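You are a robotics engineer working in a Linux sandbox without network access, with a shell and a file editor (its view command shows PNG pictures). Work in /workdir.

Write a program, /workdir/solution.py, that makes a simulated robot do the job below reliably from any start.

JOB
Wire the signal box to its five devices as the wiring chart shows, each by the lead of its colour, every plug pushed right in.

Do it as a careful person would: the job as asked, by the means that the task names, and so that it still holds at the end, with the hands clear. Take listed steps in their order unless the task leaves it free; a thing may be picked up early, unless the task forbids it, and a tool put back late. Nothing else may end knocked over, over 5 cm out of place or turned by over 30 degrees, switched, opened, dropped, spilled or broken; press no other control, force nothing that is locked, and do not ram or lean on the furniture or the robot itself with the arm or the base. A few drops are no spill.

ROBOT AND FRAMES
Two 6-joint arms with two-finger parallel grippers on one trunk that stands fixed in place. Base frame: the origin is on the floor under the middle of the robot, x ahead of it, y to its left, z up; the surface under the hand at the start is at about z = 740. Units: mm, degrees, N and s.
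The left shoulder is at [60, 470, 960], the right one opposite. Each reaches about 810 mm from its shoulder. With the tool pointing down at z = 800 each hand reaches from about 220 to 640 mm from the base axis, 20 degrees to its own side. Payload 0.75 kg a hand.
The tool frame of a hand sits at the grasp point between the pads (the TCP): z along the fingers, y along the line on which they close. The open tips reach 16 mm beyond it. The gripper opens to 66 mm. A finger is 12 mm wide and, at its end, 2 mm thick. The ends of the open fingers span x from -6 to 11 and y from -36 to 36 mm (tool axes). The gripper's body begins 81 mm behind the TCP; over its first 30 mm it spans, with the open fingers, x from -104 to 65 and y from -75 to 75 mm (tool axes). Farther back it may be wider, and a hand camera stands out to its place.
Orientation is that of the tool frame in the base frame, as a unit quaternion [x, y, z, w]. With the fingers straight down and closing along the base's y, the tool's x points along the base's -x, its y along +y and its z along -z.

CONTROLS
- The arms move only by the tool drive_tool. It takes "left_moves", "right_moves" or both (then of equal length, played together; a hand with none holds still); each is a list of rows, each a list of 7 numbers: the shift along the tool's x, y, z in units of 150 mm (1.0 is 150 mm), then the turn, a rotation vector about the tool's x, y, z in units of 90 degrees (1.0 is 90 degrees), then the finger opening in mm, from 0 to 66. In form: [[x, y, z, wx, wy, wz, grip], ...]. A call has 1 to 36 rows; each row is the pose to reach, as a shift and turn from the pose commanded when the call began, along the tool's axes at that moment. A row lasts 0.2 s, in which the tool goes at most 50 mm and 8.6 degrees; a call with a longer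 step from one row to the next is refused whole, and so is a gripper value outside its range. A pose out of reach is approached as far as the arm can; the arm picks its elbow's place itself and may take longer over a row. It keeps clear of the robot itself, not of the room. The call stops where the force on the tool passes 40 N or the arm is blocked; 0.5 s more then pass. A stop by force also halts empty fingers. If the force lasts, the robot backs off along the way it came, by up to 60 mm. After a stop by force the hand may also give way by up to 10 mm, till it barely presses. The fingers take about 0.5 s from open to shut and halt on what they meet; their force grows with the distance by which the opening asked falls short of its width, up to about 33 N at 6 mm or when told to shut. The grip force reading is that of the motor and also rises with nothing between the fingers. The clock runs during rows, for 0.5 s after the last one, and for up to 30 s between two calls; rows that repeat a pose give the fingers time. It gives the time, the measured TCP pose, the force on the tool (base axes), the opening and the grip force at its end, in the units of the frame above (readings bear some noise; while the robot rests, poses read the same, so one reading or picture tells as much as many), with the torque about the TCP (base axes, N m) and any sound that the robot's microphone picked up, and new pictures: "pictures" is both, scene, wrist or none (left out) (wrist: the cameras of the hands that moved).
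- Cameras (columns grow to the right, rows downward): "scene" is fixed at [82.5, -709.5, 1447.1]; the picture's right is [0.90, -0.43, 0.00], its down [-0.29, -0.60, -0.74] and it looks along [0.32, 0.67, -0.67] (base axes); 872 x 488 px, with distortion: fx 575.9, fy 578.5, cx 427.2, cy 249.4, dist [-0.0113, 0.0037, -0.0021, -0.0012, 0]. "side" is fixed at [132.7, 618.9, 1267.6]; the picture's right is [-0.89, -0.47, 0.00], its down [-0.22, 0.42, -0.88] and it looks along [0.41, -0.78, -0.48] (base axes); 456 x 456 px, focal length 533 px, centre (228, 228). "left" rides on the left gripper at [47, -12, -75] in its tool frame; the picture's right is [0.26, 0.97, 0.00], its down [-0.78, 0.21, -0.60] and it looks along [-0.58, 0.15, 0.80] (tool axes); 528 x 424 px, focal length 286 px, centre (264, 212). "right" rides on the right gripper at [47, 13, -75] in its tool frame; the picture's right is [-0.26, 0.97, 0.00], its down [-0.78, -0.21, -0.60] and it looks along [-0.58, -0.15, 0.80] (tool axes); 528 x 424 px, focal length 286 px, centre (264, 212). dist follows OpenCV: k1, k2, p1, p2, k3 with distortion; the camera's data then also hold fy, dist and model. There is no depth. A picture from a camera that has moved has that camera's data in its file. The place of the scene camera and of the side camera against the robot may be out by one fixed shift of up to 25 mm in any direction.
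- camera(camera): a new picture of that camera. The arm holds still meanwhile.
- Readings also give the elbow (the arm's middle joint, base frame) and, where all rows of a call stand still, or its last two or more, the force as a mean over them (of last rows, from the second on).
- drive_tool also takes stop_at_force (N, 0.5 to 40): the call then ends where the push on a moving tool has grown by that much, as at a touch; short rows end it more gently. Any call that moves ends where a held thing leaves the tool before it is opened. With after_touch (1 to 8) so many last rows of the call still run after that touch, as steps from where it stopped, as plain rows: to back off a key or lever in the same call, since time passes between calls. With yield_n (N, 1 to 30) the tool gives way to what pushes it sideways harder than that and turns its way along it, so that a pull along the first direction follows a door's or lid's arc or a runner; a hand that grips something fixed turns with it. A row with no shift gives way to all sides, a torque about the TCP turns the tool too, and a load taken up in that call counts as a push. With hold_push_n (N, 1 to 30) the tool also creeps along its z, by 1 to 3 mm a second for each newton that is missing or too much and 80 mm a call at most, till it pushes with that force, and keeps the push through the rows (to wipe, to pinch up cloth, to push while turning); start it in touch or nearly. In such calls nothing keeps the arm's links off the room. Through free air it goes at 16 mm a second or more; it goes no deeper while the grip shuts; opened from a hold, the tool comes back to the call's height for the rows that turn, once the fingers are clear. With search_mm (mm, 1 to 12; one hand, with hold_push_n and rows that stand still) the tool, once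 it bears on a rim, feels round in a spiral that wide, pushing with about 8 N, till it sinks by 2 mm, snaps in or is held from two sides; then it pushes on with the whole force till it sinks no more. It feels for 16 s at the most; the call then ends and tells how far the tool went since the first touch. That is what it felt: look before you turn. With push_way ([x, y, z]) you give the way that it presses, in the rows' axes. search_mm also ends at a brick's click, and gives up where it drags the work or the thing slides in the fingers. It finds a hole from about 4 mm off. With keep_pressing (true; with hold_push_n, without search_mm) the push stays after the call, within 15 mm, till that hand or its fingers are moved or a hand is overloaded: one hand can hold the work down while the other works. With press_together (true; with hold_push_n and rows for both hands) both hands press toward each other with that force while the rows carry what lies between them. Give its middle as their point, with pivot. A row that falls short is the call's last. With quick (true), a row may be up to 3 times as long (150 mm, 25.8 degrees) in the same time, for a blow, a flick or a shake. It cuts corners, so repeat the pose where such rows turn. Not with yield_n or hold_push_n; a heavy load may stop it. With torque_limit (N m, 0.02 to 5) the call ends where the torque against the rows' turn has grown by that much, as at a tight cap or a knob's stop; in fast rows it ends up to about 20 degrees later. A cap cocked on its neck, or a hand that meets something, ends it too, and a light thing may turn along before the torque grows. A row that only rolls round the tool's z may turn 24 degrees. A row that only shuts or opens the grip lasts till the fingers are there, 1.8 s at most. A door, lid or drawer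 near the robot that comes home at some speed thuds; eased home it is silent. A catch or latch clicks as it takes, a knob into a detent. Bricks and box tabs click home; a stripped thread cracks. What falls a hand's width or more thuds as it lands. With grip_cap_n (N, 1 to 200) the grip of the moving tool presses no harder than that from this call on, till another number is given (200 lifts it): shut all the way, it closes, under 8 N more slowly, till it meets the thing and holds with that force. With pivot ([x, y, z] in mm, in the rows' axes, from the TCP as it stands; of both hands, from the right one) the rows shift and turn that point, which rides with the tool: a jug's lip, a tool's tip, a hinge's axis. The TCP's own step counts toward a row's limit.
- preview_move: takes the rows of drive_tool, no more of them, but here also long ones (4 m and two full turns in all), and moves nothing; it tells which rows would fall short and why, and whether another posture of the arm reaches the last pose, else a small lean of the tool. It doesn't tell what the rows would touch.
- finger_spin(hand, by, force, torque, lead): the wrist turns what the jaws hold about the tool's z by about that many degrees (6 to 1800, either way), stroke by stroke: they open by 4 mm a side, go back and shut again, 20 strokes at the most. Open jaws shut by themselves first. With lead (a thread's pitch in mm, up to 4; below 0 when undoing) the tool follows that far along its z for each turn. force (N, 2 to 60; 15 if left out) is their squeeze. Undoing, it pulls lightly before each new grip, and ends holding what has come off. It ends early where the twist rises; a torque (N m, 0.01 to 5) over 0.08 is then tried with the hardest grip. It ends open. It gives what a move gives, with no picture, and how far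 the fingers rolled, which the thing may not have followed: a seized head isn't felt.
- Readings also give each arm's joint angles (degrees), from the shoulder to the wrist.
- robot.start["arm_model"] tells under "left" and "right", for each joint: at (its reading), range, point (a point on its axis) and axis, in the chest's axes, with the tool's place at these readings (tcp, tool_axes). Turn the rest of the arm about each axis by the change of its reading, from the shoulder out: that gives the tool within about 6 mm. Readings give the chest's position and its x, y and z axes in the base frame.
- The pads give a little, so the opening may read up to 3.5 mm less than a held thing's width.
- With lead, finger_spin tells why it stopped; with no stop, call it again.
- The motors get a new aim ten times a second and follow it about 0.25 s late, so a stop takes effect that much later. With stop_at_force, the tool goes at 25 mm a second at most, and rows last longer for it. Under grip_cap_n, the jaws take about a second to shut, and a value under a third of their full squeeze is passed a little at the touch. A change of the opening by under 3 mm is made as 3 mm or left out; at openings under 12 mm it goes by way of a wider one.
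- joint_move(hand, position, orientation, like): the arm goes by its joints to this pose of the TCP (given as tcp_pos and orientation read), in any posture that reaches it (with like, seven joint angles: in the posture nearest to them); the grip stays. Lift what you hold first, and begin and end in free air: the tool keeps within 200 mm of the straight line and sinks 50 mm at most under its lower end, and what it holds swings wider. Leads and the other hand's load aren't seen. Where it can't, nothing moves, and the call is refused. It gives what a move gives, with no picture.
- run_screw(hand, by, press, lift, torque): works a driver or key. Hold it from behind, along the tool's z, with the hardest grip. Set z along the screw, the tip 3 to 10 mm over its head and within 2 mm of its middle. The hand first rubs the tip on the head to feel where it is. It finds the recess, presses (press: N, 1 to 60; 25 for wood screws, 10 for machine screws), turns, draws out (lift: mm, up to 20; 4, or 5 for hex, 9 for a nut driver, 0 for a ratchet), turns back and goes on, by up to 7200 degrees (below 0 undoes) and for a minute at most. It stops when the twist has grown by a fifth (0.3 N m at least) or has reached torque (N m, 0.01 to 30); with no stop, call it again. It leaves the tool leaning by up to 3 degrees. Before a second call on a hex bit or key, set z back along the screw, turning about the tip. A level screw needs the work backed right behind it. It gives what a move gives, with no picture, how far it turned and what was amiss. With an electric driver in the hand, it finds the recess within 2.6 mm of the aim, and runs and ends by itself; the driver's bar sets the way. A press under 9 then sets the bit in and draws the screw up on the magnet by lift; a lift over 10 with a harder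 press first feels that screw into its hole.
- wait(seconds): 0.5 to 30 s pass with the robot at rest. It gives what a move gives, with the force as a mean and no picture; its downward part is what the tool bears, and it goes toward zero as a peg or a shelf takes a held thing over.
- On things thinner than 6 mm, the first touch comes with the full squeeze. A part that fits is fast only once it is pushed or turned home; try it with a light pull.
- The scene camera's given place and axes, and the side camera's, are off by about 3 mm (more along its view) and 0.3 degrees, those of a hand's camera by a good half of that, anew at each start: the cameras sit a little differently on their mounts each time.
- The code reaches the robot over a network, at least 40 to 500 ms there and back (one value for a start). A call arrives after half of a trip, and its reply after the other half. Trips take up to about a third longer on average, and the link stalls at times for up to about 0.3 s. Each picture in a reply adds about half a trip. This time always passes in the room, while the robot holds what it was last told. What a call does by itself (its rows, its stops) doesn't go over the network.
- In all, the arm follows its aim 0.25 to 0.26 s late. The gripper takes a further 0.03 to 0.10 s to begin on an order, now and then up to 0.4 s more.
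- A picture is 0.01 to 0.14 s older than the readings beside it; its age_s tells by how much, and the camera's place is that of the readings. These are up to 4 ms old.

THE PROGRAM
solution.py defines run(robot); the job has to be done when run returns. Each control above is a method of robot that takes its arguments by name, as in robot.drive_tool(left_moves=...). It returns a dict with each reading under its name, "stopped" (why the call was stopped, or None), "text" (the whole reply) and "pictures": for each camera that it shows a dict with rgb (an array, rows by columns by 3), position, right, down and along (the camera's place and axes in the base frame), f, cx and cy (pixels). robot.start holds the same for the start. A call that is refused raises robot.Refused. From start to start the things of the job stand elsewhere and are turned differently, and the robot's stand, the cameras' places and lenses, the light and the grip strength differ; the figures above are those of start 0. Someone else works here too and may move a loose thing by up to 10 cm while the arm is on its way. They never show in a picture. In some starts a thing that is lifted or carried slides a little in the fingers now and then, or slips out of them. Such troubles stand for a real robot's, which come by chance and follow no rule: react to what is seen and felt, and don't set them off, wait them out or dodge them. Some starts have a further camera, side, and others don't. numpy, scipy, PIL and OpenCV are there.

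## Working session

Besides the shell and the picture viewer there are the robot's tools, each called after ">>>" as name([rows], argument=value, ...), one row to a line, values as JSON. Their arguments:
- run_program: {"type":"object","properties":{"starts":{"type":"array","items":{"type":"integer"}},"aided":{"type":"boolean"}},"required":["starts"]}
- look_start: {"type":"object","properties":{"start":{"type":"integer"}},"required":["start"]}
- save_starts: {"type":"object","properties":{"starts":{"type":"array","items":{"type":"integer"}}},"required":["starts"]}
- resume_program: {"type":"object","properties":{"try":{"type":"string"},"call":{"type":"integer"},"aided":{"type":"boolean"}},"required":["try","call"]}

Start 0 reads:
time: 0.0
left_tcp_pos: [348.2, 62.8, 983.4]
left_orientation: [0.0, 1.0, 0.005, -0.004]
left_ft_force: [0.0, 0.0, 0.6]
left_wrist_torque: [0.03, -0.03, 0.02]
left_gripper_width: 66.0
left_gripper_force: 0.2
left_joint angles: [54.7, 30.1, 0.0, 61.2, 0.1, 89.5, 54.6]
left_elbow: [176.9, 305.0, 1190.2]
right_tcp_pos: [341.1, -242.5, 1095.0]
right_orientation: [0.003, 1.0, -0.003, -0.002]
right_ft_force: [-0.2, 0.5, -0.1]
right_wrist_torque: [0.01, -0.03, 0.01]
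right_gripper_width: 66.0
right_gripper_force: 0.0
right_joint angles: [39.0, 1.0, 0.0, 82.1, -0.1, 97.3, 39.3]
right_elbow: [111.1, -429.0, 1258.9]
chest position: [-0.1, -0.1, 960.1]
chest axes: [[1.0, 0.0004, 0.0], [-0.0004, 1.0, 0.0], [0.0, 0.0, 1.0]]
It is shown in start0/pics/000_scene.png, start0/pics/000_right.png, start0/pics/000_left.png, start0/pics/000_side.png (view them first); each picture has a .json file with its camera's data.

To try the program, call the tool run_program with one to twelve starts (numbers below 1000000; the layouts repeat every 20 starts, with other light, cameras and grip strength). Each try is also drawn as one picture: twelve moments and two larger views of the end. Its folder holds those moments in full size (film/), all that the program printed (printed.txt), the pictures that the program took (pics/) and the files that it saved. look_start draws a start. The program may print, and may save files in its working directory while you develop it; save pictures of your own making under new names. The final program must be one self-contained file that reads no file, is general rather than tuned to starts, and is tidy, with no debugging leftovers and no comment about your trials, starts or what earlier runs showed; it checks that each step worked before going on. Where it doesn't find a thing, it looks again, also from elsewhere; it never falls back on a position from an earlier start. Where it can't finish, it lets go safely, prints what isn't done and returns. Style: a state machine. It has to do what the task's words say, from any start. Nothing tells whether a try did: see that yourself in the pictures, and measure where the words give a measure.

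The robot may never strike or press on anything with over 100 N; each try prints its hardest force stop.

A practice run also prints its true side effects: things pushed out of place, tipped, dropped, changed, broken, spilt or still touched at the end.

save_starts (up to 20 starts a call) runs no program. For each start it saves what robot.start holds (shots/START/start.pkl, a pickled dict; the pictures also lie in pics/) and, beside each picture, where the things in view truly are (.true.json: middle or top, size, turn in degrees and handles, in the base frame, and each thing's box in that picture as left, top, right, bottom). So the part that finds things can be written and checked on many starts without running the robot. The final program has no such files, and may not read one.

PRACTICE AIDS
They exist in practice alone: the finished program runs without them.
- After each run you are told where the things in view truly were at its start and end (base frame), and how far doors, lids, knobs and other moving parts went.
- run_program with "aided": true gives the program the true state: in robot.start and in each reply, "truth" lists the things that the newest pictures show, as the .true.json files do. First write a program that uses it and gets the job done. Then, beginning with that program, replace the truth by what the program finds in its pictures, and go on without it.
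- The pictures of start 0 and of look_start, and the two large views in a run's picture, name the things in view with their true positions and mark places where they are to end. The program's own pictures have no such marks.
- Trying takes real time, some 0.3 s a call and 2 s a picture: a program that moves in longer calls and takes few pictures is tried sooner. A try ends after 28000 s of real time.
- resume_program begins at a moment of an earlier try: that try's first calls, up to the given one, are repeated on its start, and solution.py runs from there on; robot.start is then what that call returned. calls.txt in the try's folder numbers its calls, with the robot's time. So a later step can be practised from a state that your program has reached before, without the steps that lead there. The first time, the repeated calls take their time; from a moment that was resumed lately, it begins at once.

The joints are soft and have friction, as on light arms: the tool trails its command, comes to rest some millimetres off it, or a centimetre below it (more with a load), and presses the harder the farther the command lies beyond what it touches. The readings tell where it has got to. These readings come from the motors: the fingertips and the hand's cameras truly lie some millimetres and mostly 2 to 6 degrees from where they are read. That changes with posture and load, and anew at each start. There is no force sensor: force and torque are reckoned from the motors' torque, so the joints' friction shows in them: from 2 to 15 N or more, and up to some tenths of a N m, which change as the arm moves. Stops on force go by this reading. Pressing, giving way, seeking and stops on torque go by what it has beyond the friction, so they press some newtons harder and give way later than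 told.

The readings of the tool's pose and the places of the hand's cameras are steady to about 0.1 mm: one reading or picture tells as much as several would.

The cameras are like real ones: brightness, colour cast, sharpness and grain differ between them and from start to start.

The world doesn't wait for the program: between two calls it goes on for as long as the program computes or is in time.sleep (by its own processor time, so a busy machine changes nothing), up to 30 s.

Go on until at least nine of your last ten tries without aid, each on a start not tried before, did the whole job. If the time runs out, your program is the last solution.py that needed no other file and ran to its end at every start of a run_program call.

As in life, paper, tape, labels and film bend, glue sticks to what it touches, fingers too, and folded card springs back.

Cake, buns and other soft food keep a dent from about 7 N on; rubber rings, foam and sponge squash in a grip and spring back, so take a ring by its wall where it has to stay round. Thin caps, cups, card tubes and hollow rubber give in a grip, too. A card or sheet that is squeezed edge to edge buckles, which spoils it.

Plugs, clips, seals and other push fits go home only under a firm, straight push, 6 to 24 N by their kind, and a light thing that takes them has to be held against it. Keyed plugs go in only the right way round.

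```bash
cd /workdir; ls -laR . | head -50; cat start0/pics/*.json
```

```text
.:
total 16
drwxr-xr-x  4 agent agent 4096 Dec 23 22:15 .
drwxr-xr-x 22 root  root  4096 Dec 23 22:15 ..
drwxr-xr-x  2 agent agent 4096 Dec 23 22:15 pics
drwxr-xr-x  3 agent agent 4096 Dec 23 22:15 start0

./pics:
total 8
drwxr-xr-x 2 agent agent 4096 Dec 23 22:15 .
drwxr-xr-x 4 agent agent 4096 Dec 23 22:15 ..

./start0:
total 12
drwxr-xr-x 3 agent agent 4096 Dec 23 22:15 .
drwxr-xr-x 4 agent agent 4096 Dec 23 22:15 ..
drwxr-xr-x 2 agent agent 4096 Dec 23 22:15 pics

./start0/pics:
total 1704
drwxr-xr-x 2 agent agent   4096 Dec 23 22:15 .
drwxr-xr-x 3 agent agent   4096 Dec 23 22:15 ..
-rw-r--r-- 1 agent agent    195 Jan  1  1970 000_left.json
-rw-r--r-- 1 agent agent 270221 Jan  1  1970 000_left.png
-rw-r--r-- 1 agent agent    198 Jan  1  1970 000_right.json
-rw-r--r-- 1 agent agent 364740 Jan  1  1970 000_right.png
-rw-r--r-- 1 agent agent    276 Jan  1  1970 000_scene.json
-rw-r--r-- 1 agent agent 718109 Jan  1  1970 000_scene.png
-rw-r--r-- 1 agent agent    195 Jan  1  1970 000_side.json
-rw-r--r-- 1 agent agent 359359 Jan  1  1970 000_side.png
{"position": [302.5, 49.8, 1059.1], "right": [-0.2554, 0.9668, 0.0118], "down": [0.7826, 0.1995, 0.5897], "along": [0.5677, 0.1599, -0.8076], "f": 285.6, "cx": 264.0, "cy": 212.0, "age_s": 0.039}{"position": [294.3, -229.1, 1170.7], "right": [0.2613, 0.9652, -0.0079], "down": [0.7776, -0.2056, 0.5942], "along": [0.572, -0.1615, -0.8042], "f": 285.6, "cx": 264.0, "cy": 212.0, "age_s": 0.036}{"position": [82.5, -709.5, 1447.1], "right": [0.9023, -0.4311, 0.0], "down": [-0.2878, -0.6025, -0.7444], "along": [0.3209, 0.6717, -0.6677], "f": 575.9, "cx": 427.2, "cy": 249.4, "fy": 578.5, "dist": [-0.0113, 0.0037, -0.0021, -0.0012, 0], "model": "radial", "age_s":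 0.086}{"position": [132.7, 618.9, 1267.6], "right": [-0.8851, -0.4654, 0.0], "down": [-0.2219, 0.4221, -0.879], "along": [0.4091, -0.778, -0.4768], "f": 532.9, "cx": 228.0, "cy": 228.0, "age_s": 0.097}
```

View /workdir/start0/pics/000_scene.png

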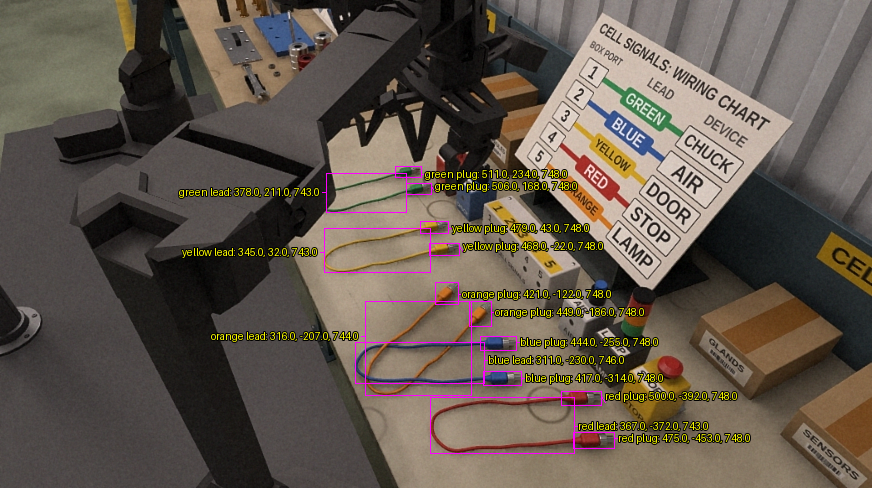

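View /workdir/start0/pics/000_right.png

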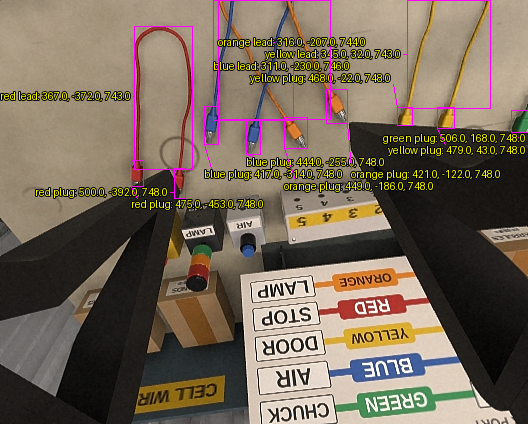

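View /workdir/start0/pics/000_left.png

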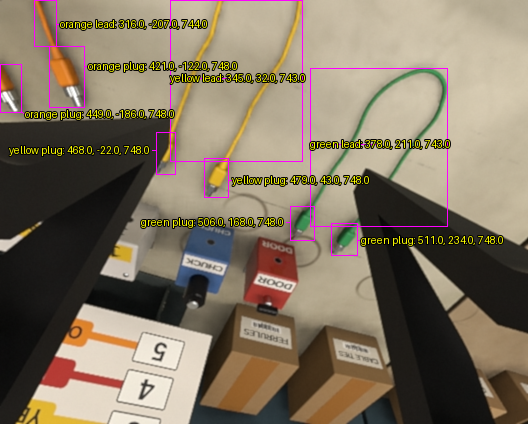

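View /workdir/start0/pics/000_side.png

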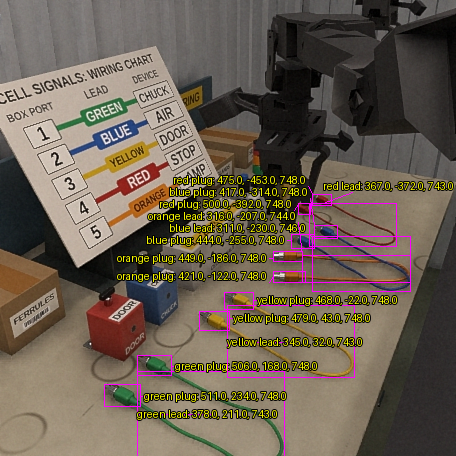

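>>> save_starts(starts=[0,1,2,3,4,5,6,7,8,9,10,11,12,13,14,15,16,17,18,19])

```text
shots/0: start.pkl, pics/000_scene.true.json, pics/000_right.true.json, pics/000_left.true.json, pics/000_side.true.json
shots/1: start.pkl, pics/000_scene.true.json, pics/000_right.true.json, pics/000_left.true.json, pics/000_side.true.json
shots/2: start.pkl, pics/000_scene.true.json, pics/000_right.true.json, pics/000_left.true.json, pics/000_side.true.json
shots/3: start.pkl, pics/000_scene.true.json, pics/000_right.true.json, pics/000_left.true.json, pics/000_side.true.json
shots/4: start.pkl, pics/000_scene.true.json, pics/000_right.true.json, pics/000_left.true.json, pics/000_side.true.json
shots/5: start.pkl, pics/000_scene.true.json, pics/000_right.true.json, pics/000_left.true.json, pics/000_side.true.json
shots/6: start.pkl, pics/000_scene.true.json, pics/000_right.true.json, pics/000_left.true.json, pics/000_side.true.json
shots/7: start.pkl, pics/000_scene.true.json, pics/000_right.true.json, pics/000_left.true.json, pics/000_side.true.json
shots/8: start.pkl, pics/000_scene.true.json, pics/000_right.true.json, pics/000_left.true.json, pics/000_side.true.json
shots/9: start.pkl, pics/000_scene.true.json, pics/000_right.true.json, pics/000_left.true.json, pics/000_side.true.json
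shots/10: start.pkl, pics/000_scene.true.json, pics/000_right.true.json, pics/000_left.true.json, pics/000_side.true.json
shots/11: start.pkl, pics/000_scene.true.json, pics/000_right.true.json, pics/000_left.true.json, pics/000_side.true.json
shots/12: start.pkl, pics/000_scene.true.json, pics/000_right.true.json, pics/000_left.true.json, pics/000_side.true.json
shots/13: start.pkl, pics/000_scene.true.json, pics/000_right.true.json, pics/000_left.true.json, pics/000_side.true.json
shots/14: start.pkl, pics/000_scene.true.json, pics/000_right.true.json, pics/000_left.true.json, pics/000_side.true.json
shots/15: start.pkl, pics/000_scene.true.json, pics/000_right.true.json, pics/000_left.true.json, pics/000_side.true.json
shots/16: start.pkl, pics/000_scene.true.json, pics/000_right.true.json, pics/000_left.true.json, pics/000_side.true.json
shots/17: start.pkl, pics/000_scene.true.json, pics/000_right.true.json, pics/000_left.true.json, pics/000_side.true.json
shots/18: start.pkl, pics/000_scene.true.json, pics/000_right.true.json, pics/000_left.true.json, pics/000_side.true.json
shots/19: start.pkl, pics/000_scene.true.json, pics/000_right.true.json, pics/000_left.true.json, pics/000_side.true.json
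```

```bash
cd /workdir; nproc; free -g; python3 -c "import sys,numpy,scipy,cv2,PIL;print(sys.version,numpy.__version__,scipy.__version__,cv2.__version__,PIL.__version__)"; pip list 2>/dev/null; fc-list | head -30
```

```text
2
               total        used        free      shared  buff/cache   available
Mem:               3           0           3           0           0           3
Swap:              0           0           0
3.13.15 (main, Aug  5 2026, 12:25:43) [GCC 15.3.0] 2.3.5 1.16.1 4.12.0 12.3.0bash: fc-list: command not found
```

```bash
cd /workdir; ls -la shots/0 shots/0/pics; cat shots/0/pics/000_scene.true.json; echo; python3 -c "
import pickle
s=pickle.load(open('shots/0/start.pkl','rb'))
for k,v in s.items():
    if k=='pictures':
        for c,p in v.items(): print(c,{a:(b if a!='rgb' else b.shape) for a,b in p.items()})
    else: print(k,':',v)
"; ls shots/*/pics/*side.png; find / -name "*.ttf" -o -name "*.otf" 2>/dev/null | head; python3 -c "import pkgutil;print([m.name for m in pkgutil.iter_modules() if 'site' in str(m.module_finder)])"
```

```text
shots/0:
total 3188
drwxr-xr-x  3 agent agent    4096 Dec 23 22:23 .
drwxr-xr-x 22 agent agent    4096 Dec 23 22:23 ..
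drwxr-xr-x  2 agent agent    4096 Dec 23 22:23 pics
-rw-r--r--  1 agent agent 3248836 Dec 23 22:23 start.pkl

shots/0/pics:
total 1736
drwxr-xr-x 2 agent agent   4096 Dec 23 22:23 .
drwxr-xr-x 3 agent agent   4096 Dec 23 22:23 ..
-rw-r--r-- 1 agent agent    195 Jan  1  1970 000_left.json
-rw-r--r-- 1 agent agent 266796 Jan  1  1970 000_left.png
-rw-r--r-- 1 agent agent   2592 Jan  1  1970 000_left.true.json
-rw-r--r-- 1 agent agent    198 Jan  1  1970 000_right.json
-rw-r--r-- 1 agent agent 364751 Jan  1  1970 000_right.png
-rw-r--r-- 1 agent agent   2715 Jan  1  1970 000_right.true.json
-rw-r--r-- 1 agent agent    276 Jan  1  1970 000_scene.json
-rw-r--r-- 1 agent agent 733802 Jan  1  1970 000_scene.png
-rw-r--r-- 1 agent agent   2781 Jan  1  1970 000_scene.true.json
-rw-r--r-- 1 agent agent    195 Jan  1  1970 000_side.json
-rw-r--r-- 1 agent agent 357162 Jan  1  1970 000_side.png
-rw-r--r-- 1 agent agent   2781 Jan  1  1970 000_side.true.json
{"time_s": 0.0, "things": [{"name": "green lead", "centre": [378.0, 211.0, 743.0], "corners": [[299.0, 196.0, 742.0], [477.0, 170.0, 748.0], [482.0, 236.0, 748.0], [299.0, 240.0, 742.0]], "top_z": 748.0, "box": [326, 173, 406, 212]}, {"name": "green plug", "centre": [511.0, 234.0, 748.0], "size": [16.0, 16.0, 45.0], "yaw": -94.0, "tilt": 90, "foot_top_z": [740.0, 756.0], "box": [395, 166, 421, 177]}, {"name": "green plug", "centre": [506.0, 168.0, 748.0], "size": [16.0, 16.0, 45.0], "yaw": -94.0, "tilt": 90, "foot_top_z": [740.0, 756.0], "box": [406, 183, 431, 194]}, {"name": "yellow lead", "centre": [345.0, 32.0, 743.0], "corners": [[262.0, 23.0, 742.0], [440.0, -17.0, 748.0], [451.0, 48.0, 748.0], [267.0, 63.0, 742.0]], "top_z": 748.0, "box": [324, 228, 430, 272]}, {"name": "yellow plug", "centre": [479.0, 43.0, 748.0], "size":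 [16.0, 16.0, 45.0], "yaw": -100.0, "tilt": 90, "foot_top_z": [740.0, 756.0], "box": [420, 221, 448, 233]}, {"name": "yellow plug", "centre": [468.0, -22.0, 748.0], "size": [16.0, 16.0, 45.0], "yaw": -100.0, "tilt": 90, "foot_top_z": [740.0, 756.0], "box": [429, 243, 459, 255]}, {"name": "blue lead", "centre": [311.0, -230.0, 746.0], "corners": [[227.0, -211.0, 747.0], [390.0, -302.0, 748.0], [417.0, -244.0, 749.0], [253.0, -173.0, 743.0]], "top_z": 749.0, "box": [355, 342, 484, 383]}, {"name": "blue plug", "centre": [444.0, -255.0, 748.0], "size": [16.0, 16.0, 45.0], "yaw": -113.0, "tilt": 88, "foot_top_z": [739.0, 757.0], "box": [480, 336, 516, 350]}, {"name": "blue plug", "centre": [417.0, -314.0, 748.0], "size": [16.0, 16.0, 45.0], "yaw": -113.0, "tilt": 90, "foot_top_z": [740.0, 756.0], "box": [483, 371, 521, 385]}, {"name": "orange lead", "centre": [316.0, -207.0, 744.0], "corners": [[234.0, -223.0, 743.0], [251.0, -259.0, 742.0], [424.0, -198.0, 748.0], [395.0, -134.0, 748.0]], "top_z": 748.0, "box": [365, 301, 471, 395]}, {"name": "orange plug", "centre": [421.0, -122.0, 748.0], "size": [16.0, 16.0, 45.0], "yaw": -65.0, "tilt": 90, "foot_top_z": [740.0, 756.0], "box": [435, 282, 458, 304]}, {"name": "orange plug", "centre": [449.0, -186.0, 748.0], "size": [16.0, 16.0, 45.0], "yaw": -64.0, "tilt": 90, "foot_top_z": [740.0, 756.0], "box": [469, 301, 491, 326]}, {"name": "red lead", "centre": [367.0, -372.0, 743.0], "corners": [[286.0, -366.0, 742.0], [449.0, -441.0, 748.0], [474.0, -381.0, 748.0], [297.0, -322.0, 742.0]], "top_z": 748.0, "box": [430, 397, 574, 453]}, {"name": "red plug", "centre": [500.0, -392.0, 748.0], "size": [16.0, 16.0, 45.0], "yaw": -113.0, "tilt": 90, "foot_top_z": [740.0, 756.0], "box": [561, 391, 601, 405]}, {"name": "red plug", "centre":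 [475.0, -453.0, 748.0], "size": [16.0, 16.0, 45.0], "yaw": -113.0, "tilt": 90, "foot_top_z": [740.0, 756.0], "box": [573, 432, 614, 448]}]}
stopped : None
text : time: 0.0
left_tcp_pos: [348.2, 62.8, 983.4]
left_orientation: [0.0, 1.0, 0.005, -0.004]
left_ft_force: [0.0, 0.0, 0.6]
left_wrist_torque: [0.03, -0.03, 0.02]
left_gripper_width: 66.0
left_gripper_force: 0.2
left_joint angles: [54.7, 30.1, 0.0, 61.2, 0.1, 89.5, 54.6]
left_elbow: [176.9, 305.0, 1190.2]
right_tcp_pos: [341.1, -242.5, 1095.0]
right_orientation: [0.003, 1.0, -0.003, -0.002]
right_ft_force: [-0.2, 0.5, -0.1]
right_wrist_torque: [0.01, -0.03, 0.01]
right_gripper_width: 66.0
right_gripper_force: 0.0
right_joint angles: [39.0, 1.0, 0.0, 82.1, -0.1, 97.3, 39.3]
right_elbow: [111.1, -429.0, 1258.9]
chest position: [-0.1, -0.1, 960.1]
chest axes: [[1.0, 0.0004, 0.0], [-0.0004, 1.0, 0.0], [0.0, 0.0, 1.0]]
time : 0.0
left_tcp_pos : [348.2, 62.8, 983.4]
left_orientation : [0.0, 1.0, 0.005, -0.004]
left_ft_force : [0.0, 0.0, 0.6]
left_wrist_torque : [0.03, -0.03, 0.02]
left_gripper_width : 66.0
left_gripper_force : 0.2
left_joint angles : [54.7, 30.1, 0.0, 61.2, 0.1, 89.5, 54.6]
left_elbow : [176.9, 305.0, 1190.2]
right_tcp_pos : [341.1, -242.5, 1095.0]
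right_orientation : [0.003, 1.0, -0.003, -0.002]
right_ft_force : [-0.2, 0.5, -0.1]
right_wrist_torque : [0.01, -0.03, 0.01]
right_gripper_width : 66.0
right_gripper_force : 0.0
right_joint angles : [39.0, 1.0, 0.0, 82.1, -0.1, 97.3, 39.3]
right_elbow : [111.1, -429.0, 1258.9]
chest position : [-0.1, -0.1, 960.1]
chest axes : [[1.0, 0.0004, 0.0], [-0.0004, 1.0, 0.0], [0.0, 0.0, 1.0]]
scene {'position': array([  82.5, -709.5, 1447.1]), 'right': array([ 0.9023, -0.4311,  0.    ]), 'down': array([-0.2878, -0.6025, -0.7444]), 'along': array([ 0.3209,  0.6717, -0.6677]), 'f': 575.9, 'cx': 427.2, 'cy': 249.4, 'fy': 578.5, 'dist': array([-0.0113,  0.0037, -0.0021, -0.0012,  0.    ]), 'model': 'radial', 'age_s': 0.086, 'rgb': (488, 872, 3)}
right {'position': array([ 294.3, -229.1, 1170.7]), 'right': array([ 0.2613,  0.9652, -0.0079]), 'down': array([ 0.7776, -0.2056,  0.5942]), 'along': array([ 0.572 , -0.1615, -0.8042]), 'f': 285.6, 'cx': 264.0, 'cy': 212.0, 'age_s': 0.036, 'rgb': (424, 528, 3)}
left {'position': array([ 302.5,   49.8, 1059.1]), 'right': array([-0.2554,  0.9668,  0.0118]), 'down': array([0.7826, 0.1995, 0.5897]), 'along': array([ 0.5677,  0.1599, -0.8076]), 'f': 285.6, 'cx': 264.0, 'cy': 212.0, 'age_s': 0.039, 'rgb': (424, 528, 3)}
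side {'position': array([ 132.7,  618.9, 1267.6]), 'right': array([-0.8851, -0.4654,  0.    ]), 'down': array([-0.2219,  0.4221, -0.879 ]), 'along': array([ 0.4091, -0.778 , -0.4768]), 'f': 532.9, 'cx': 228.0, 'cy': 228.0, 'age_s': 0.097, 'rgb': (456, 456, 3)}
arm_model : {'left': {'at': [54.67, 30.11, 0.0, 61.16, 0.14, 89.55, 54.56], 'range': [[-175.0, 175.0], [-104.0, 70.0], [0.0, 0.0], [2.0, 178.0], [-175.0, 175.0], [-105.0, 126.0], [-175.0, 175.0]], 'point': [[60.0, 470.0, -48.1], [60.0, 470.0, 0.0], [60.0, 470.0, 0.0], [176.8, 305.2, 229.6], [292.5, 142.1, 225.2], [350.3, 60.5, 223.0], [349.2, 61.6, 118.3]], 'axis': [[0.0, 0.0, -1.0], [0.8158, 0.5783, 0.0], [0.0, 0.0, 0.0], [0.8158, 0.5783, 0.0], [-0.5782, 0.8156, 0.0221], [0.8158, 0.5784, -0.0024], [0.0102, -0.0102, 0.9999]], 'slides': [False, False, False, False, False, False, False], 'tcp': [348.3, 62.6, 23.3], 'tool_axes': [[-1.0, 0.001, 0.0094], [0.0011, 0.9999, 0.0102], [-0.0094, 0.0102, -0.9999]]}, 'right': {'at': [39.02, 1.03, 0.0, 82.13, -0.09, 97.25, 39.3], 'range': [[-175.0, 175.0], [-104.0, 70.0], [0.0, 0.0], [2.0, 178.0], [-175.0, 175.0], [-105.0, 126.0], [-175.0, 175.0]], 'point': [[60.0, -470.0, -48.0], [60.0, -470.0, 0.0], [60.0, -470.0, 0.0], [110.4, -429.1, 298.9], [264.7, -304.1, 322.7], [341.9, -241.6, 334.6], [341.4, -242.2, 229.9]], 'axis': [[0.0, 0.0, 1.0], [-0.6296, 0.7769, 0.0], [0.0, 0.0, 0.0], [-0.6296, 0.7769, 0.0], [0.7714, 0.6251, 0.1192], [-0.6294, 0.7771, -0.0016], [-0.0045, -0.0057, -1.0]], 'slides': [False, False, False, False, False, False, False], 'tcp': [341.0, -242.7, 134.9], 'tool_axes': [[-1.0, 0.006, 0.0037], [0.0059, 1.0, -0.0058], [-0.0037, -0.0057, -1.0]]}}
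shots/0/pics/000_side.png
shots/1/pics/000_side.png
shots/10/pics/000_side.png
shots/11/pics/000_side.png
shots/12/pics/000_side.png
shots/13/pics/000_side.png
shots/14/pics/000_side.png
shots/15/pics/000_side.png
shots/16/pics/000_side.png
shots/17/pics/000_side.png
shots/18/pics/000_side.png
shots/19/pics/000_side.png
shots/2/pics/000_side.png
shots/3/pics/000_side.png
shots/4/pics/000_side.png
shots/5/pics/000_side.png
shots/6/pics/000_side.png
shots/7/pics/000_side.png
shots/8/pics/000_side.png
shots/9/pics/000_side.png
['OpenGL', 'PIL', 'absl', 'etils', 'fsspec', 'glfw', 'importlib_resources', 'mujoco', 'numpy', 'scipy', 'typing_extensions', 'zipp']
```

View /workdir/shots/0/pics/000_scene.png

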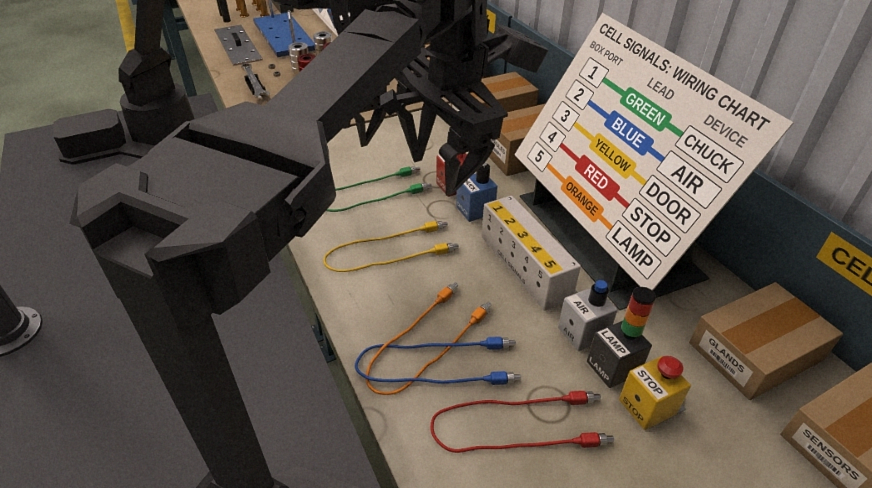

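```bash
cd /workdir; mkdir -p v; python3 -c "
import cv2,numpy as np
for j in range(5):
    ims=[cv2.imread(f'shots/{i}/pics/000_scene.png') for i in range(4*j,4*j+4)]
    print([i.shape for i in ims])
    ims=[cv2.resize(i,(872,488)) for i in ims]
    cv2.imwrite(f'v/sc{j}.png',np.vstack([np.hstack(ims[:2]),np.hstack(ims[2:])]))
im=cv2.imread('shots/0/pics/000_scene.png')
cv2.imwrite('v/z.png',cv2.resize(im[140:460,400:720],None,fx=3.5,fy=3.5,interpolation=cv2.INTER_CUBIC))
"
for i in $(seq 0 19); do cat shots/$i/pics/000_scene.json; echo; done; for i in $(seq 0 19); do cat shots/$i/pics/000_side.json; echo; done
```

```text
[(488, 872, 3), (488, 872, 3), (488, 872, 3), (488, 872, 3)]
[(488, 872, 3), (488, 872, 3), (488, 872, 3), (488, 872, 3)]
[(488, 872, 3), (488, 872, 3), (488, 872, 3), (488, 872, 3)]
[(488, 872, 3), (488, 872, 3), (488, 872, 3), (488, 872, 3)]
[(488, 872, 3), (488, 872, 3), (488, 872, 3), (488, 872, 3)]
{"position": [82.5, -709.5, 1447.1], "right": [0.9023, -0.4311, 0.0], "down": [-0.2878, -0.6025, -0.7444], "along": [0.3209, 0.6717, -0.6677], "f": 575.9, "cx": 427.2, "cy": 249.4, "fy": 578.5, "dist": [-0.0113, 0.0037, -0.0021, -0.0012, 0], "model": "radial", "age_s": 0.086}
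{"position": [-175.3, -1401.4, 1732.5], "right": [0.9225, -0.3861, 0.0], "down": [-0.204, -0.4874, -0.8491], "along": [0.3278, 0.7832, -0.5283], "f": 651.7, "cx": 427.2, "cy": 249.4, "fy": 654.6, "dist": [-0.0113, 0.0037, -0.0021, -0.0012, 0], "model": "radial", "age_s": 0.025}
{"position": [238.4, 539.9, 1425.2], "right": [-0.969, -0.247, 0.0], "down": [-0.167, 0.655, -0.7369], "along": [0.182, -0.7141, -0.676], "f": 533.9, "cx": 427.2, "cy": 249.4, "fy": 536.3, "dist": [-0.0113, 0.0037, -0.0021, -0.0012, 0], "model": "radial", "age_s": 0.106}
{"position": [246.7, 73.0, 1761.6], "right": [-0.8187, -0.5743, 0.0], "down": [-0.563, 0.8026, -0.1973], "along": [0.1133, -0.1615, -0.9803], "f": 464.9, "cx": 427.2, "cy": 249.4, "fy": 467.0, "dist": [-0.0113, 0.0037, -0.0021, -0.0012, 0], "model": "radial", "age_s": 0.026}
{"position": [175.6, -973.4, 1724.4], "right": [0.9715, -0.2371, 0.0], "down": [-0.1695, -0.6948, -0.6989], "along": [0.1657, 0.679, -0.7152], "f": 651.7, "cx": 427.2, "cy": 249.4, "fy": 654.6, "dist": [-0.0113, 0.0037, -0.0021, -0.0012, 0], "model": "radial", "age_s": 0.034}
{"position": [180.7, -994.0, 1686.6], "right": [0.9722, -0.2342, 0.0], "down": [-0.1619, -0.6717, -0.7229], "along": [0.1693, 0.7028, -0.691], "f": 651.7, "cx": 427.2, "cy": 249.4, "fy": 654.6, "dist": [-0.0113, 0.0037, -0.0021, -0.0012, 0], "model": "radial", "age_s": 0.061}
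{"position": [57.4, -964.8, 1625.8], "right": [0.938, -0.3466, 0.0], "down": [-0.2284, -0.618, -0.7523], "along": [0.2608, 0.7056, -0.6589], "f": 651.7, "cx": 427.2, "cy": 249.4, "fy": 654.6, "dist": [-0.0113, 0.0037, -0.0021, -0.0012, 0], "model": "radial", "age_s": 0.105}
{"position": [161.0, -727.8, 1456.0], "right": [0.9307, -0.3658, 0.0], "down": [-0.2521, -0.6413, -0.7247], "along": [0.2651, 0.6745, -0.6891], "f": 568.8, "cx": 427.2, "cy": 249.4, "fy": 571.4, "dist": [-0.0113, 0.0037, -0.0021, -0.0012, 0], "model": "radial", "age_s": 0.071}
{"position": [203.5, 647.9, 1213.6], "right": [-0.9369, -0.3496, 0.0], "down": [-0.1321, 0.3541, -0.9258], "along": [0.3237, -0.8674, -0.378], "f": 651.7, "cx": 427.2, "cy": 249.4, "fy": 654.6, "dist": [-0.0113, 0.0037, -0.0021, -0.0012, 0], "model": "radial", "age_s": 0.02}
{"position": [184.1, -797.8, 1314.1], "right": [0.9446, -0.3283, 0.0], "down": [-0.1953, -0.5618, -0.8039], "along": [0.264, 0.7594, -0.5947], "f": 645.3, "cx": 427.2, "cy": 249.4, "fy": 648.2, "dist": [-0.0113, 0.0037, -0.0021, -0.0012, 0], "model": "radial", "age_s": 0.102}
{"position": [195.5, 556.2, 1392.4], "right": [-0.9592, -0.2827, 0.0], "down": [-0.1799, 0.6102, -0.7715], "along": [0.2181, -0.7401, -0.6362], "f": 532.0, "cx": 427.2, "cy": 249.4, "fy": 534.4, "dist": [-0.0113, 0.0037, -0.0021, -0.0012, 0], "model": "radial", "age_s": 0.096}
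{"position": [-117.0, 300.7, 1416.0], "right": [-0.685, -0.7285, 0.0], "down": [-0.4675, 0.4395, -0.767], "along": [0.5588, -0.5254, -0.6416], "f": 536.4, "cx": 427.2, "cy": 249.4, "fy": 538.8, "dist": [-0.0113, 0.0037, -0.0021, -0.0012, 0], "model": "radial", "age_s": 0.026}
{"position": [180.1, -900.8, 1090.5], "right": [0.9656, -0.26, 0.0], "down": [-0.08, -0.2972, -0.9515], "along": [0.2473, 0.9187, -0.3078], "f": 633.8, "cx": 427.2, "cy": 249.4, "fy": 636.6, "dist": [-0.0113, 0.0037, -0.0021, -0.0012, 0], "model": "radial", "age_s": 0.09}
{"position": [-34.4, -1016.6, 1653.0], "right": [0.9179, -0.3967, 0.0], "down": [-0.2552, -0.5906, -0.7656], "along": [0.3037, 0.7027, -0.6434], "f": 651.7, "cx": 427.2, "cy": 249.4, "fy": 654.6, "dist": [-0.0113, 0.0037, -0.0021, -0.0012, 0], "model": "radial", "age_s": 0.035}
{"position": [52.0, 747.1, 2243.4], "right": [-0.928, -0.3727, 0.0], "down": [-0.3113, 0.7752, -0.5497], "along": [0.2048, -0.5101, -0.8354], "f": 651.7, "cx": 427.2, "cy": 249.4, "fy": 654.6, "dist": [-0.0113, 0.0037, -0.0021, -0.0012, 0], "model": "radial", "age_s": 0.129}
{"position": [278.9, 695.2, 1079.2], "right": [-0.9949, -0.1012, 0.0], "down": [-0.0256, 0.2518, -0.9675], "along": [0.0979, -0.9625, -0.2531], "f": 603.8, "cx": 427.2, "cy": 249.4, "fy": 606.5, "dist": [-0.0113, 0.0037, -0.0021, -0.0012, 0], "model": "radial", "age_s": 0.024}
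{"position": [75.8, -1030.8, 1618.0], "right": [0.9411, -0.338, 0.0], "down": [-0.2089, -0.5816, -0.7862], "along": [0.2658, 0.7399, -0.6179], "f": 651.7, "cx": 427.2, "cy": 249.4, "fy": 654.6, "dist": [-0.0113, 0.0037, -0.0021, -0.0012, 0], "model": "radial", "age_s": 0.076}
{"position": [261.7, 425.3, 1576.1], "right": [-0.9645, -0.264, 0.0], "down": [-0.2133, 0.7792, -0.5894], "along": [0.1556, -0.5685, -0.8078], "f": 564.0, "cx": 427.2, "cy": 249.4, "fy": 566.5, "dist": [-0.0113, 0.0037, -0.0021, -0.0012, 0], "model": "radial", "age_s": 0.028}
{"position": [-225.6, -1324.9, 1856.4], "right": [0.8958, -0.4444, 0.0], "down": [-0.2701, -0.5445, -0.7941], "along": [0.3529, 0.7114, -0.6078], "f": 651.7, "cx": 427.2, "cy": 249.4, "fy": 654.6, "dist": [-0.0113, 0.0037, -0.0021, -0.0012, 0], "model": "radial", "age_s": 0.041}
{"position": [257.3, 671.1, 1119.9], "right": [-0.991, -0.1339, 0.0], "down": [-0.0369, 0.273, -0.9613], "along": [0.1288, -0.9527, -0.2754], "f": 651.7, "cx": 427.2, "cy": 249.4, "fy": 654.6, "dist": [-0.0113, 0.0037, -0.0021, -0.0012, 0], "model": "radial", "age_s": 0.04}
{"position": [132.7, 618.9, 1267.6], "right": [-0.8851, -0.4654, 0.0], "down": [-0.2219, 0.4221, -0.879], "along": [0.4091, -0.778, -0.4768], "f": 532.9, "cx": 228.0, "cy": 228.0, "age_s": 0.097}
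{"position": [192.2, -921.0, 1181.2], "right": [0.9719, -0.2353, 0.0], "down": [-0.0857, -0.3538, -0.9314], "along": [0.2192, 0.9052, -0.364], "f": 483.2, "cx": 228.0, "cy": 228.0, "age_s": 0.048}
{"position": [-73.4, 1292.5, 1480.8], "right": [-0.9498, -0.3128, 0.0], "down": [-0.1203, 0.3653, -0.9231], "along": [0.2887, -0.8768, -0.3846], "f": 626.4, "cx": 228.0, "cy": 228.0, "age_s": 0.09}
{"position": [209.9, -910.3, 1231.2], "right": [0.9765, -0.2156, 0.0], "down": [-0.1005, -0.4551, -0.8848], "along": [0.1907, 0.864, -0.466], "f": 478.2, "cx": 228.0, "cy": 228.0, "age_s": 0.045}
{"position": [188.1, 686.8, 1126.9], "right": [-0.9334, -0.3588, 0.0], "down": [-0.1079, 0.2806, -0.9537], "along": [0.3422, -0.8903, -0.3006], "f": 588.5, "cx": 228.0, "cy": 228.0, "age_s": 0.029}
{"position": [-201.8, 389.9, 1210.6], "right": [-0.6798, -0.7334, 0.0], "down": [-0.3028, 0.2807, -0.9108], "along": [0.668, -0.6191, -0.4129], "f": 455.8, "cx": 228.0, "cy": 228.0, "age_s": 0.037}
{"position": [47.6, 628.3, 1132.8], "right": [-0.9125, -0.4091, 0.0], "down": [-0.1368, 0.3052, -0.9424], "along": [0.3855, -0.8599, -0.3345], "f": 478.7, "cx": 228.0, "cy": 228.0, "age_s": 0.115}
{"position": [84.2, 604.9, 1214.5], "right": [-0.9182, -0.3962, 0.0], "down": [-0.1596, 0.3698, -0.9153], "along": [0.3626, -0.8404, -0.4027], "f": 455.9, "cx": 228.0, "cy": 228.0, "age_s": 0.078}
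{"position": [244.9, -927.2, 1073.8], "right": [0.9847, -0.1741, 0.0], "down": [-0.0415, -0.2346, -0.9712], "along": [0.1691, 0.9564, -0.2383], "f": 448.3, "cx": 228.0, "cy": 228.0, "age_s": 0.02}
{"position": [-238.3, 364.3, 1129.0], "right": [-0.6406, -0.7679, 0.0], "down": [-0.2491, 0.2078, -0.9459], "along": [0.7263, -0.606, -0.3244], "f": 441.8, "cx": 228.0, "cy": 228.0, "age_s": 0.086}
{"position": [129.2, -1205.7, 1231.9], "right": [0.9728, -0.2318, 0.0], "down": [-0.0713, -0.2993, -0.9515], "along": [0.2205, 0.9256, -0.3077], "f": 626.4, "cx": 228.0, "cy": 228.0, "age_s": 0.067}
{"position": [170.1, -876.2, 1151.6], "right": [0.9542, -0.2992, 0.0], "down": [-0.1129, -0.3601, -0.9261], "along": [0.2771, 0.8836, -0.3774], "f": 424.8, "cx": 228.0, "cy": 228.0, "age_s": 0.034}
{"position": [269.2, 683.4, 1174.1], "right": [-0.9927, -0.121, 0.0], "down": [-0.0479, 0.3932, -0.9182], "along": [0.1111, -0.9114, -0.3961], "f": 413.9, "cx": 228.0, "cy": 228.0, "age_s": 0.081}
{"position": [72.9, 935.6, 1398.3], "right": [-0.9556, -0.2946, 0.0], "down": [-0.1278, 0.4147, -0.901], "along": [0.2654, -0.861, -0.4339], "f": 626.4, "cx": 228.0, "cy": 228.0, "age_s": 0.027}
{"position": [169.8, -881.0, 1226.9], "right": [0.9619, -0.2734, 0.0], "down": [-0.1133, -0.3985, -0.9101], "along": [0.2488, 0.8755, -0.4143], "f": 484.5, "cx": 228.0, "cy": 228.0, "age_s": 0.12}
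{"position": [171.7, -897.2, 1145.5], "right": [0.9593, -0.2825, 0.0], "down": [-0.0955, -0.3241, -0.9412], "along": [0.2659, 0.9028, -0.3379], "f": 445.5, "cx": 228.0, "cy": 228.0, "age_s": 0.019}
{"position": [207.4, 680.7, 1059.6], "right": [-0.9788, -0.2049, 0.0], "down": [-0.0397, 0.1896, -0.9811], "along": [0.201, -0.9602, -0.1938], "f": 432.1, "cx": 228.0, "cy": 228.0, "age_s": 0.108}
{"position": [263.7, -938.6, 1133.6], "right": [0.9862, -0.1655, 0.0], "down": [-0.0573, -0.3416, -0.9381], "along": [0.1552, 0.9252, -0.3464], "f": 439.6, "cx": 228.0, "cy": 228.0, "age_s": 0.036}
{"position": [10.3, -1254.1, 1269.7], "right": [0.9147, -0.4041, 0.0], "down": [-0.1331, -0.3012, -0.9442], "along": [0.3816, 0.8637, -0.3293], "f": 626.4, "cx": 228.0, "cy": 228.0, "age_s": 0.04}
{"position": [174.1, -937.6, 1077.8], "right": [0.9685, -0.2489, 0.0], "down": [-0.0592, -0.2304, -0.9713], "along": [0.2417, 0.9407, -0.2379], "f": 483.1, "cx": 228.0, "cy": 228.0, "age_s": 0.046}
```

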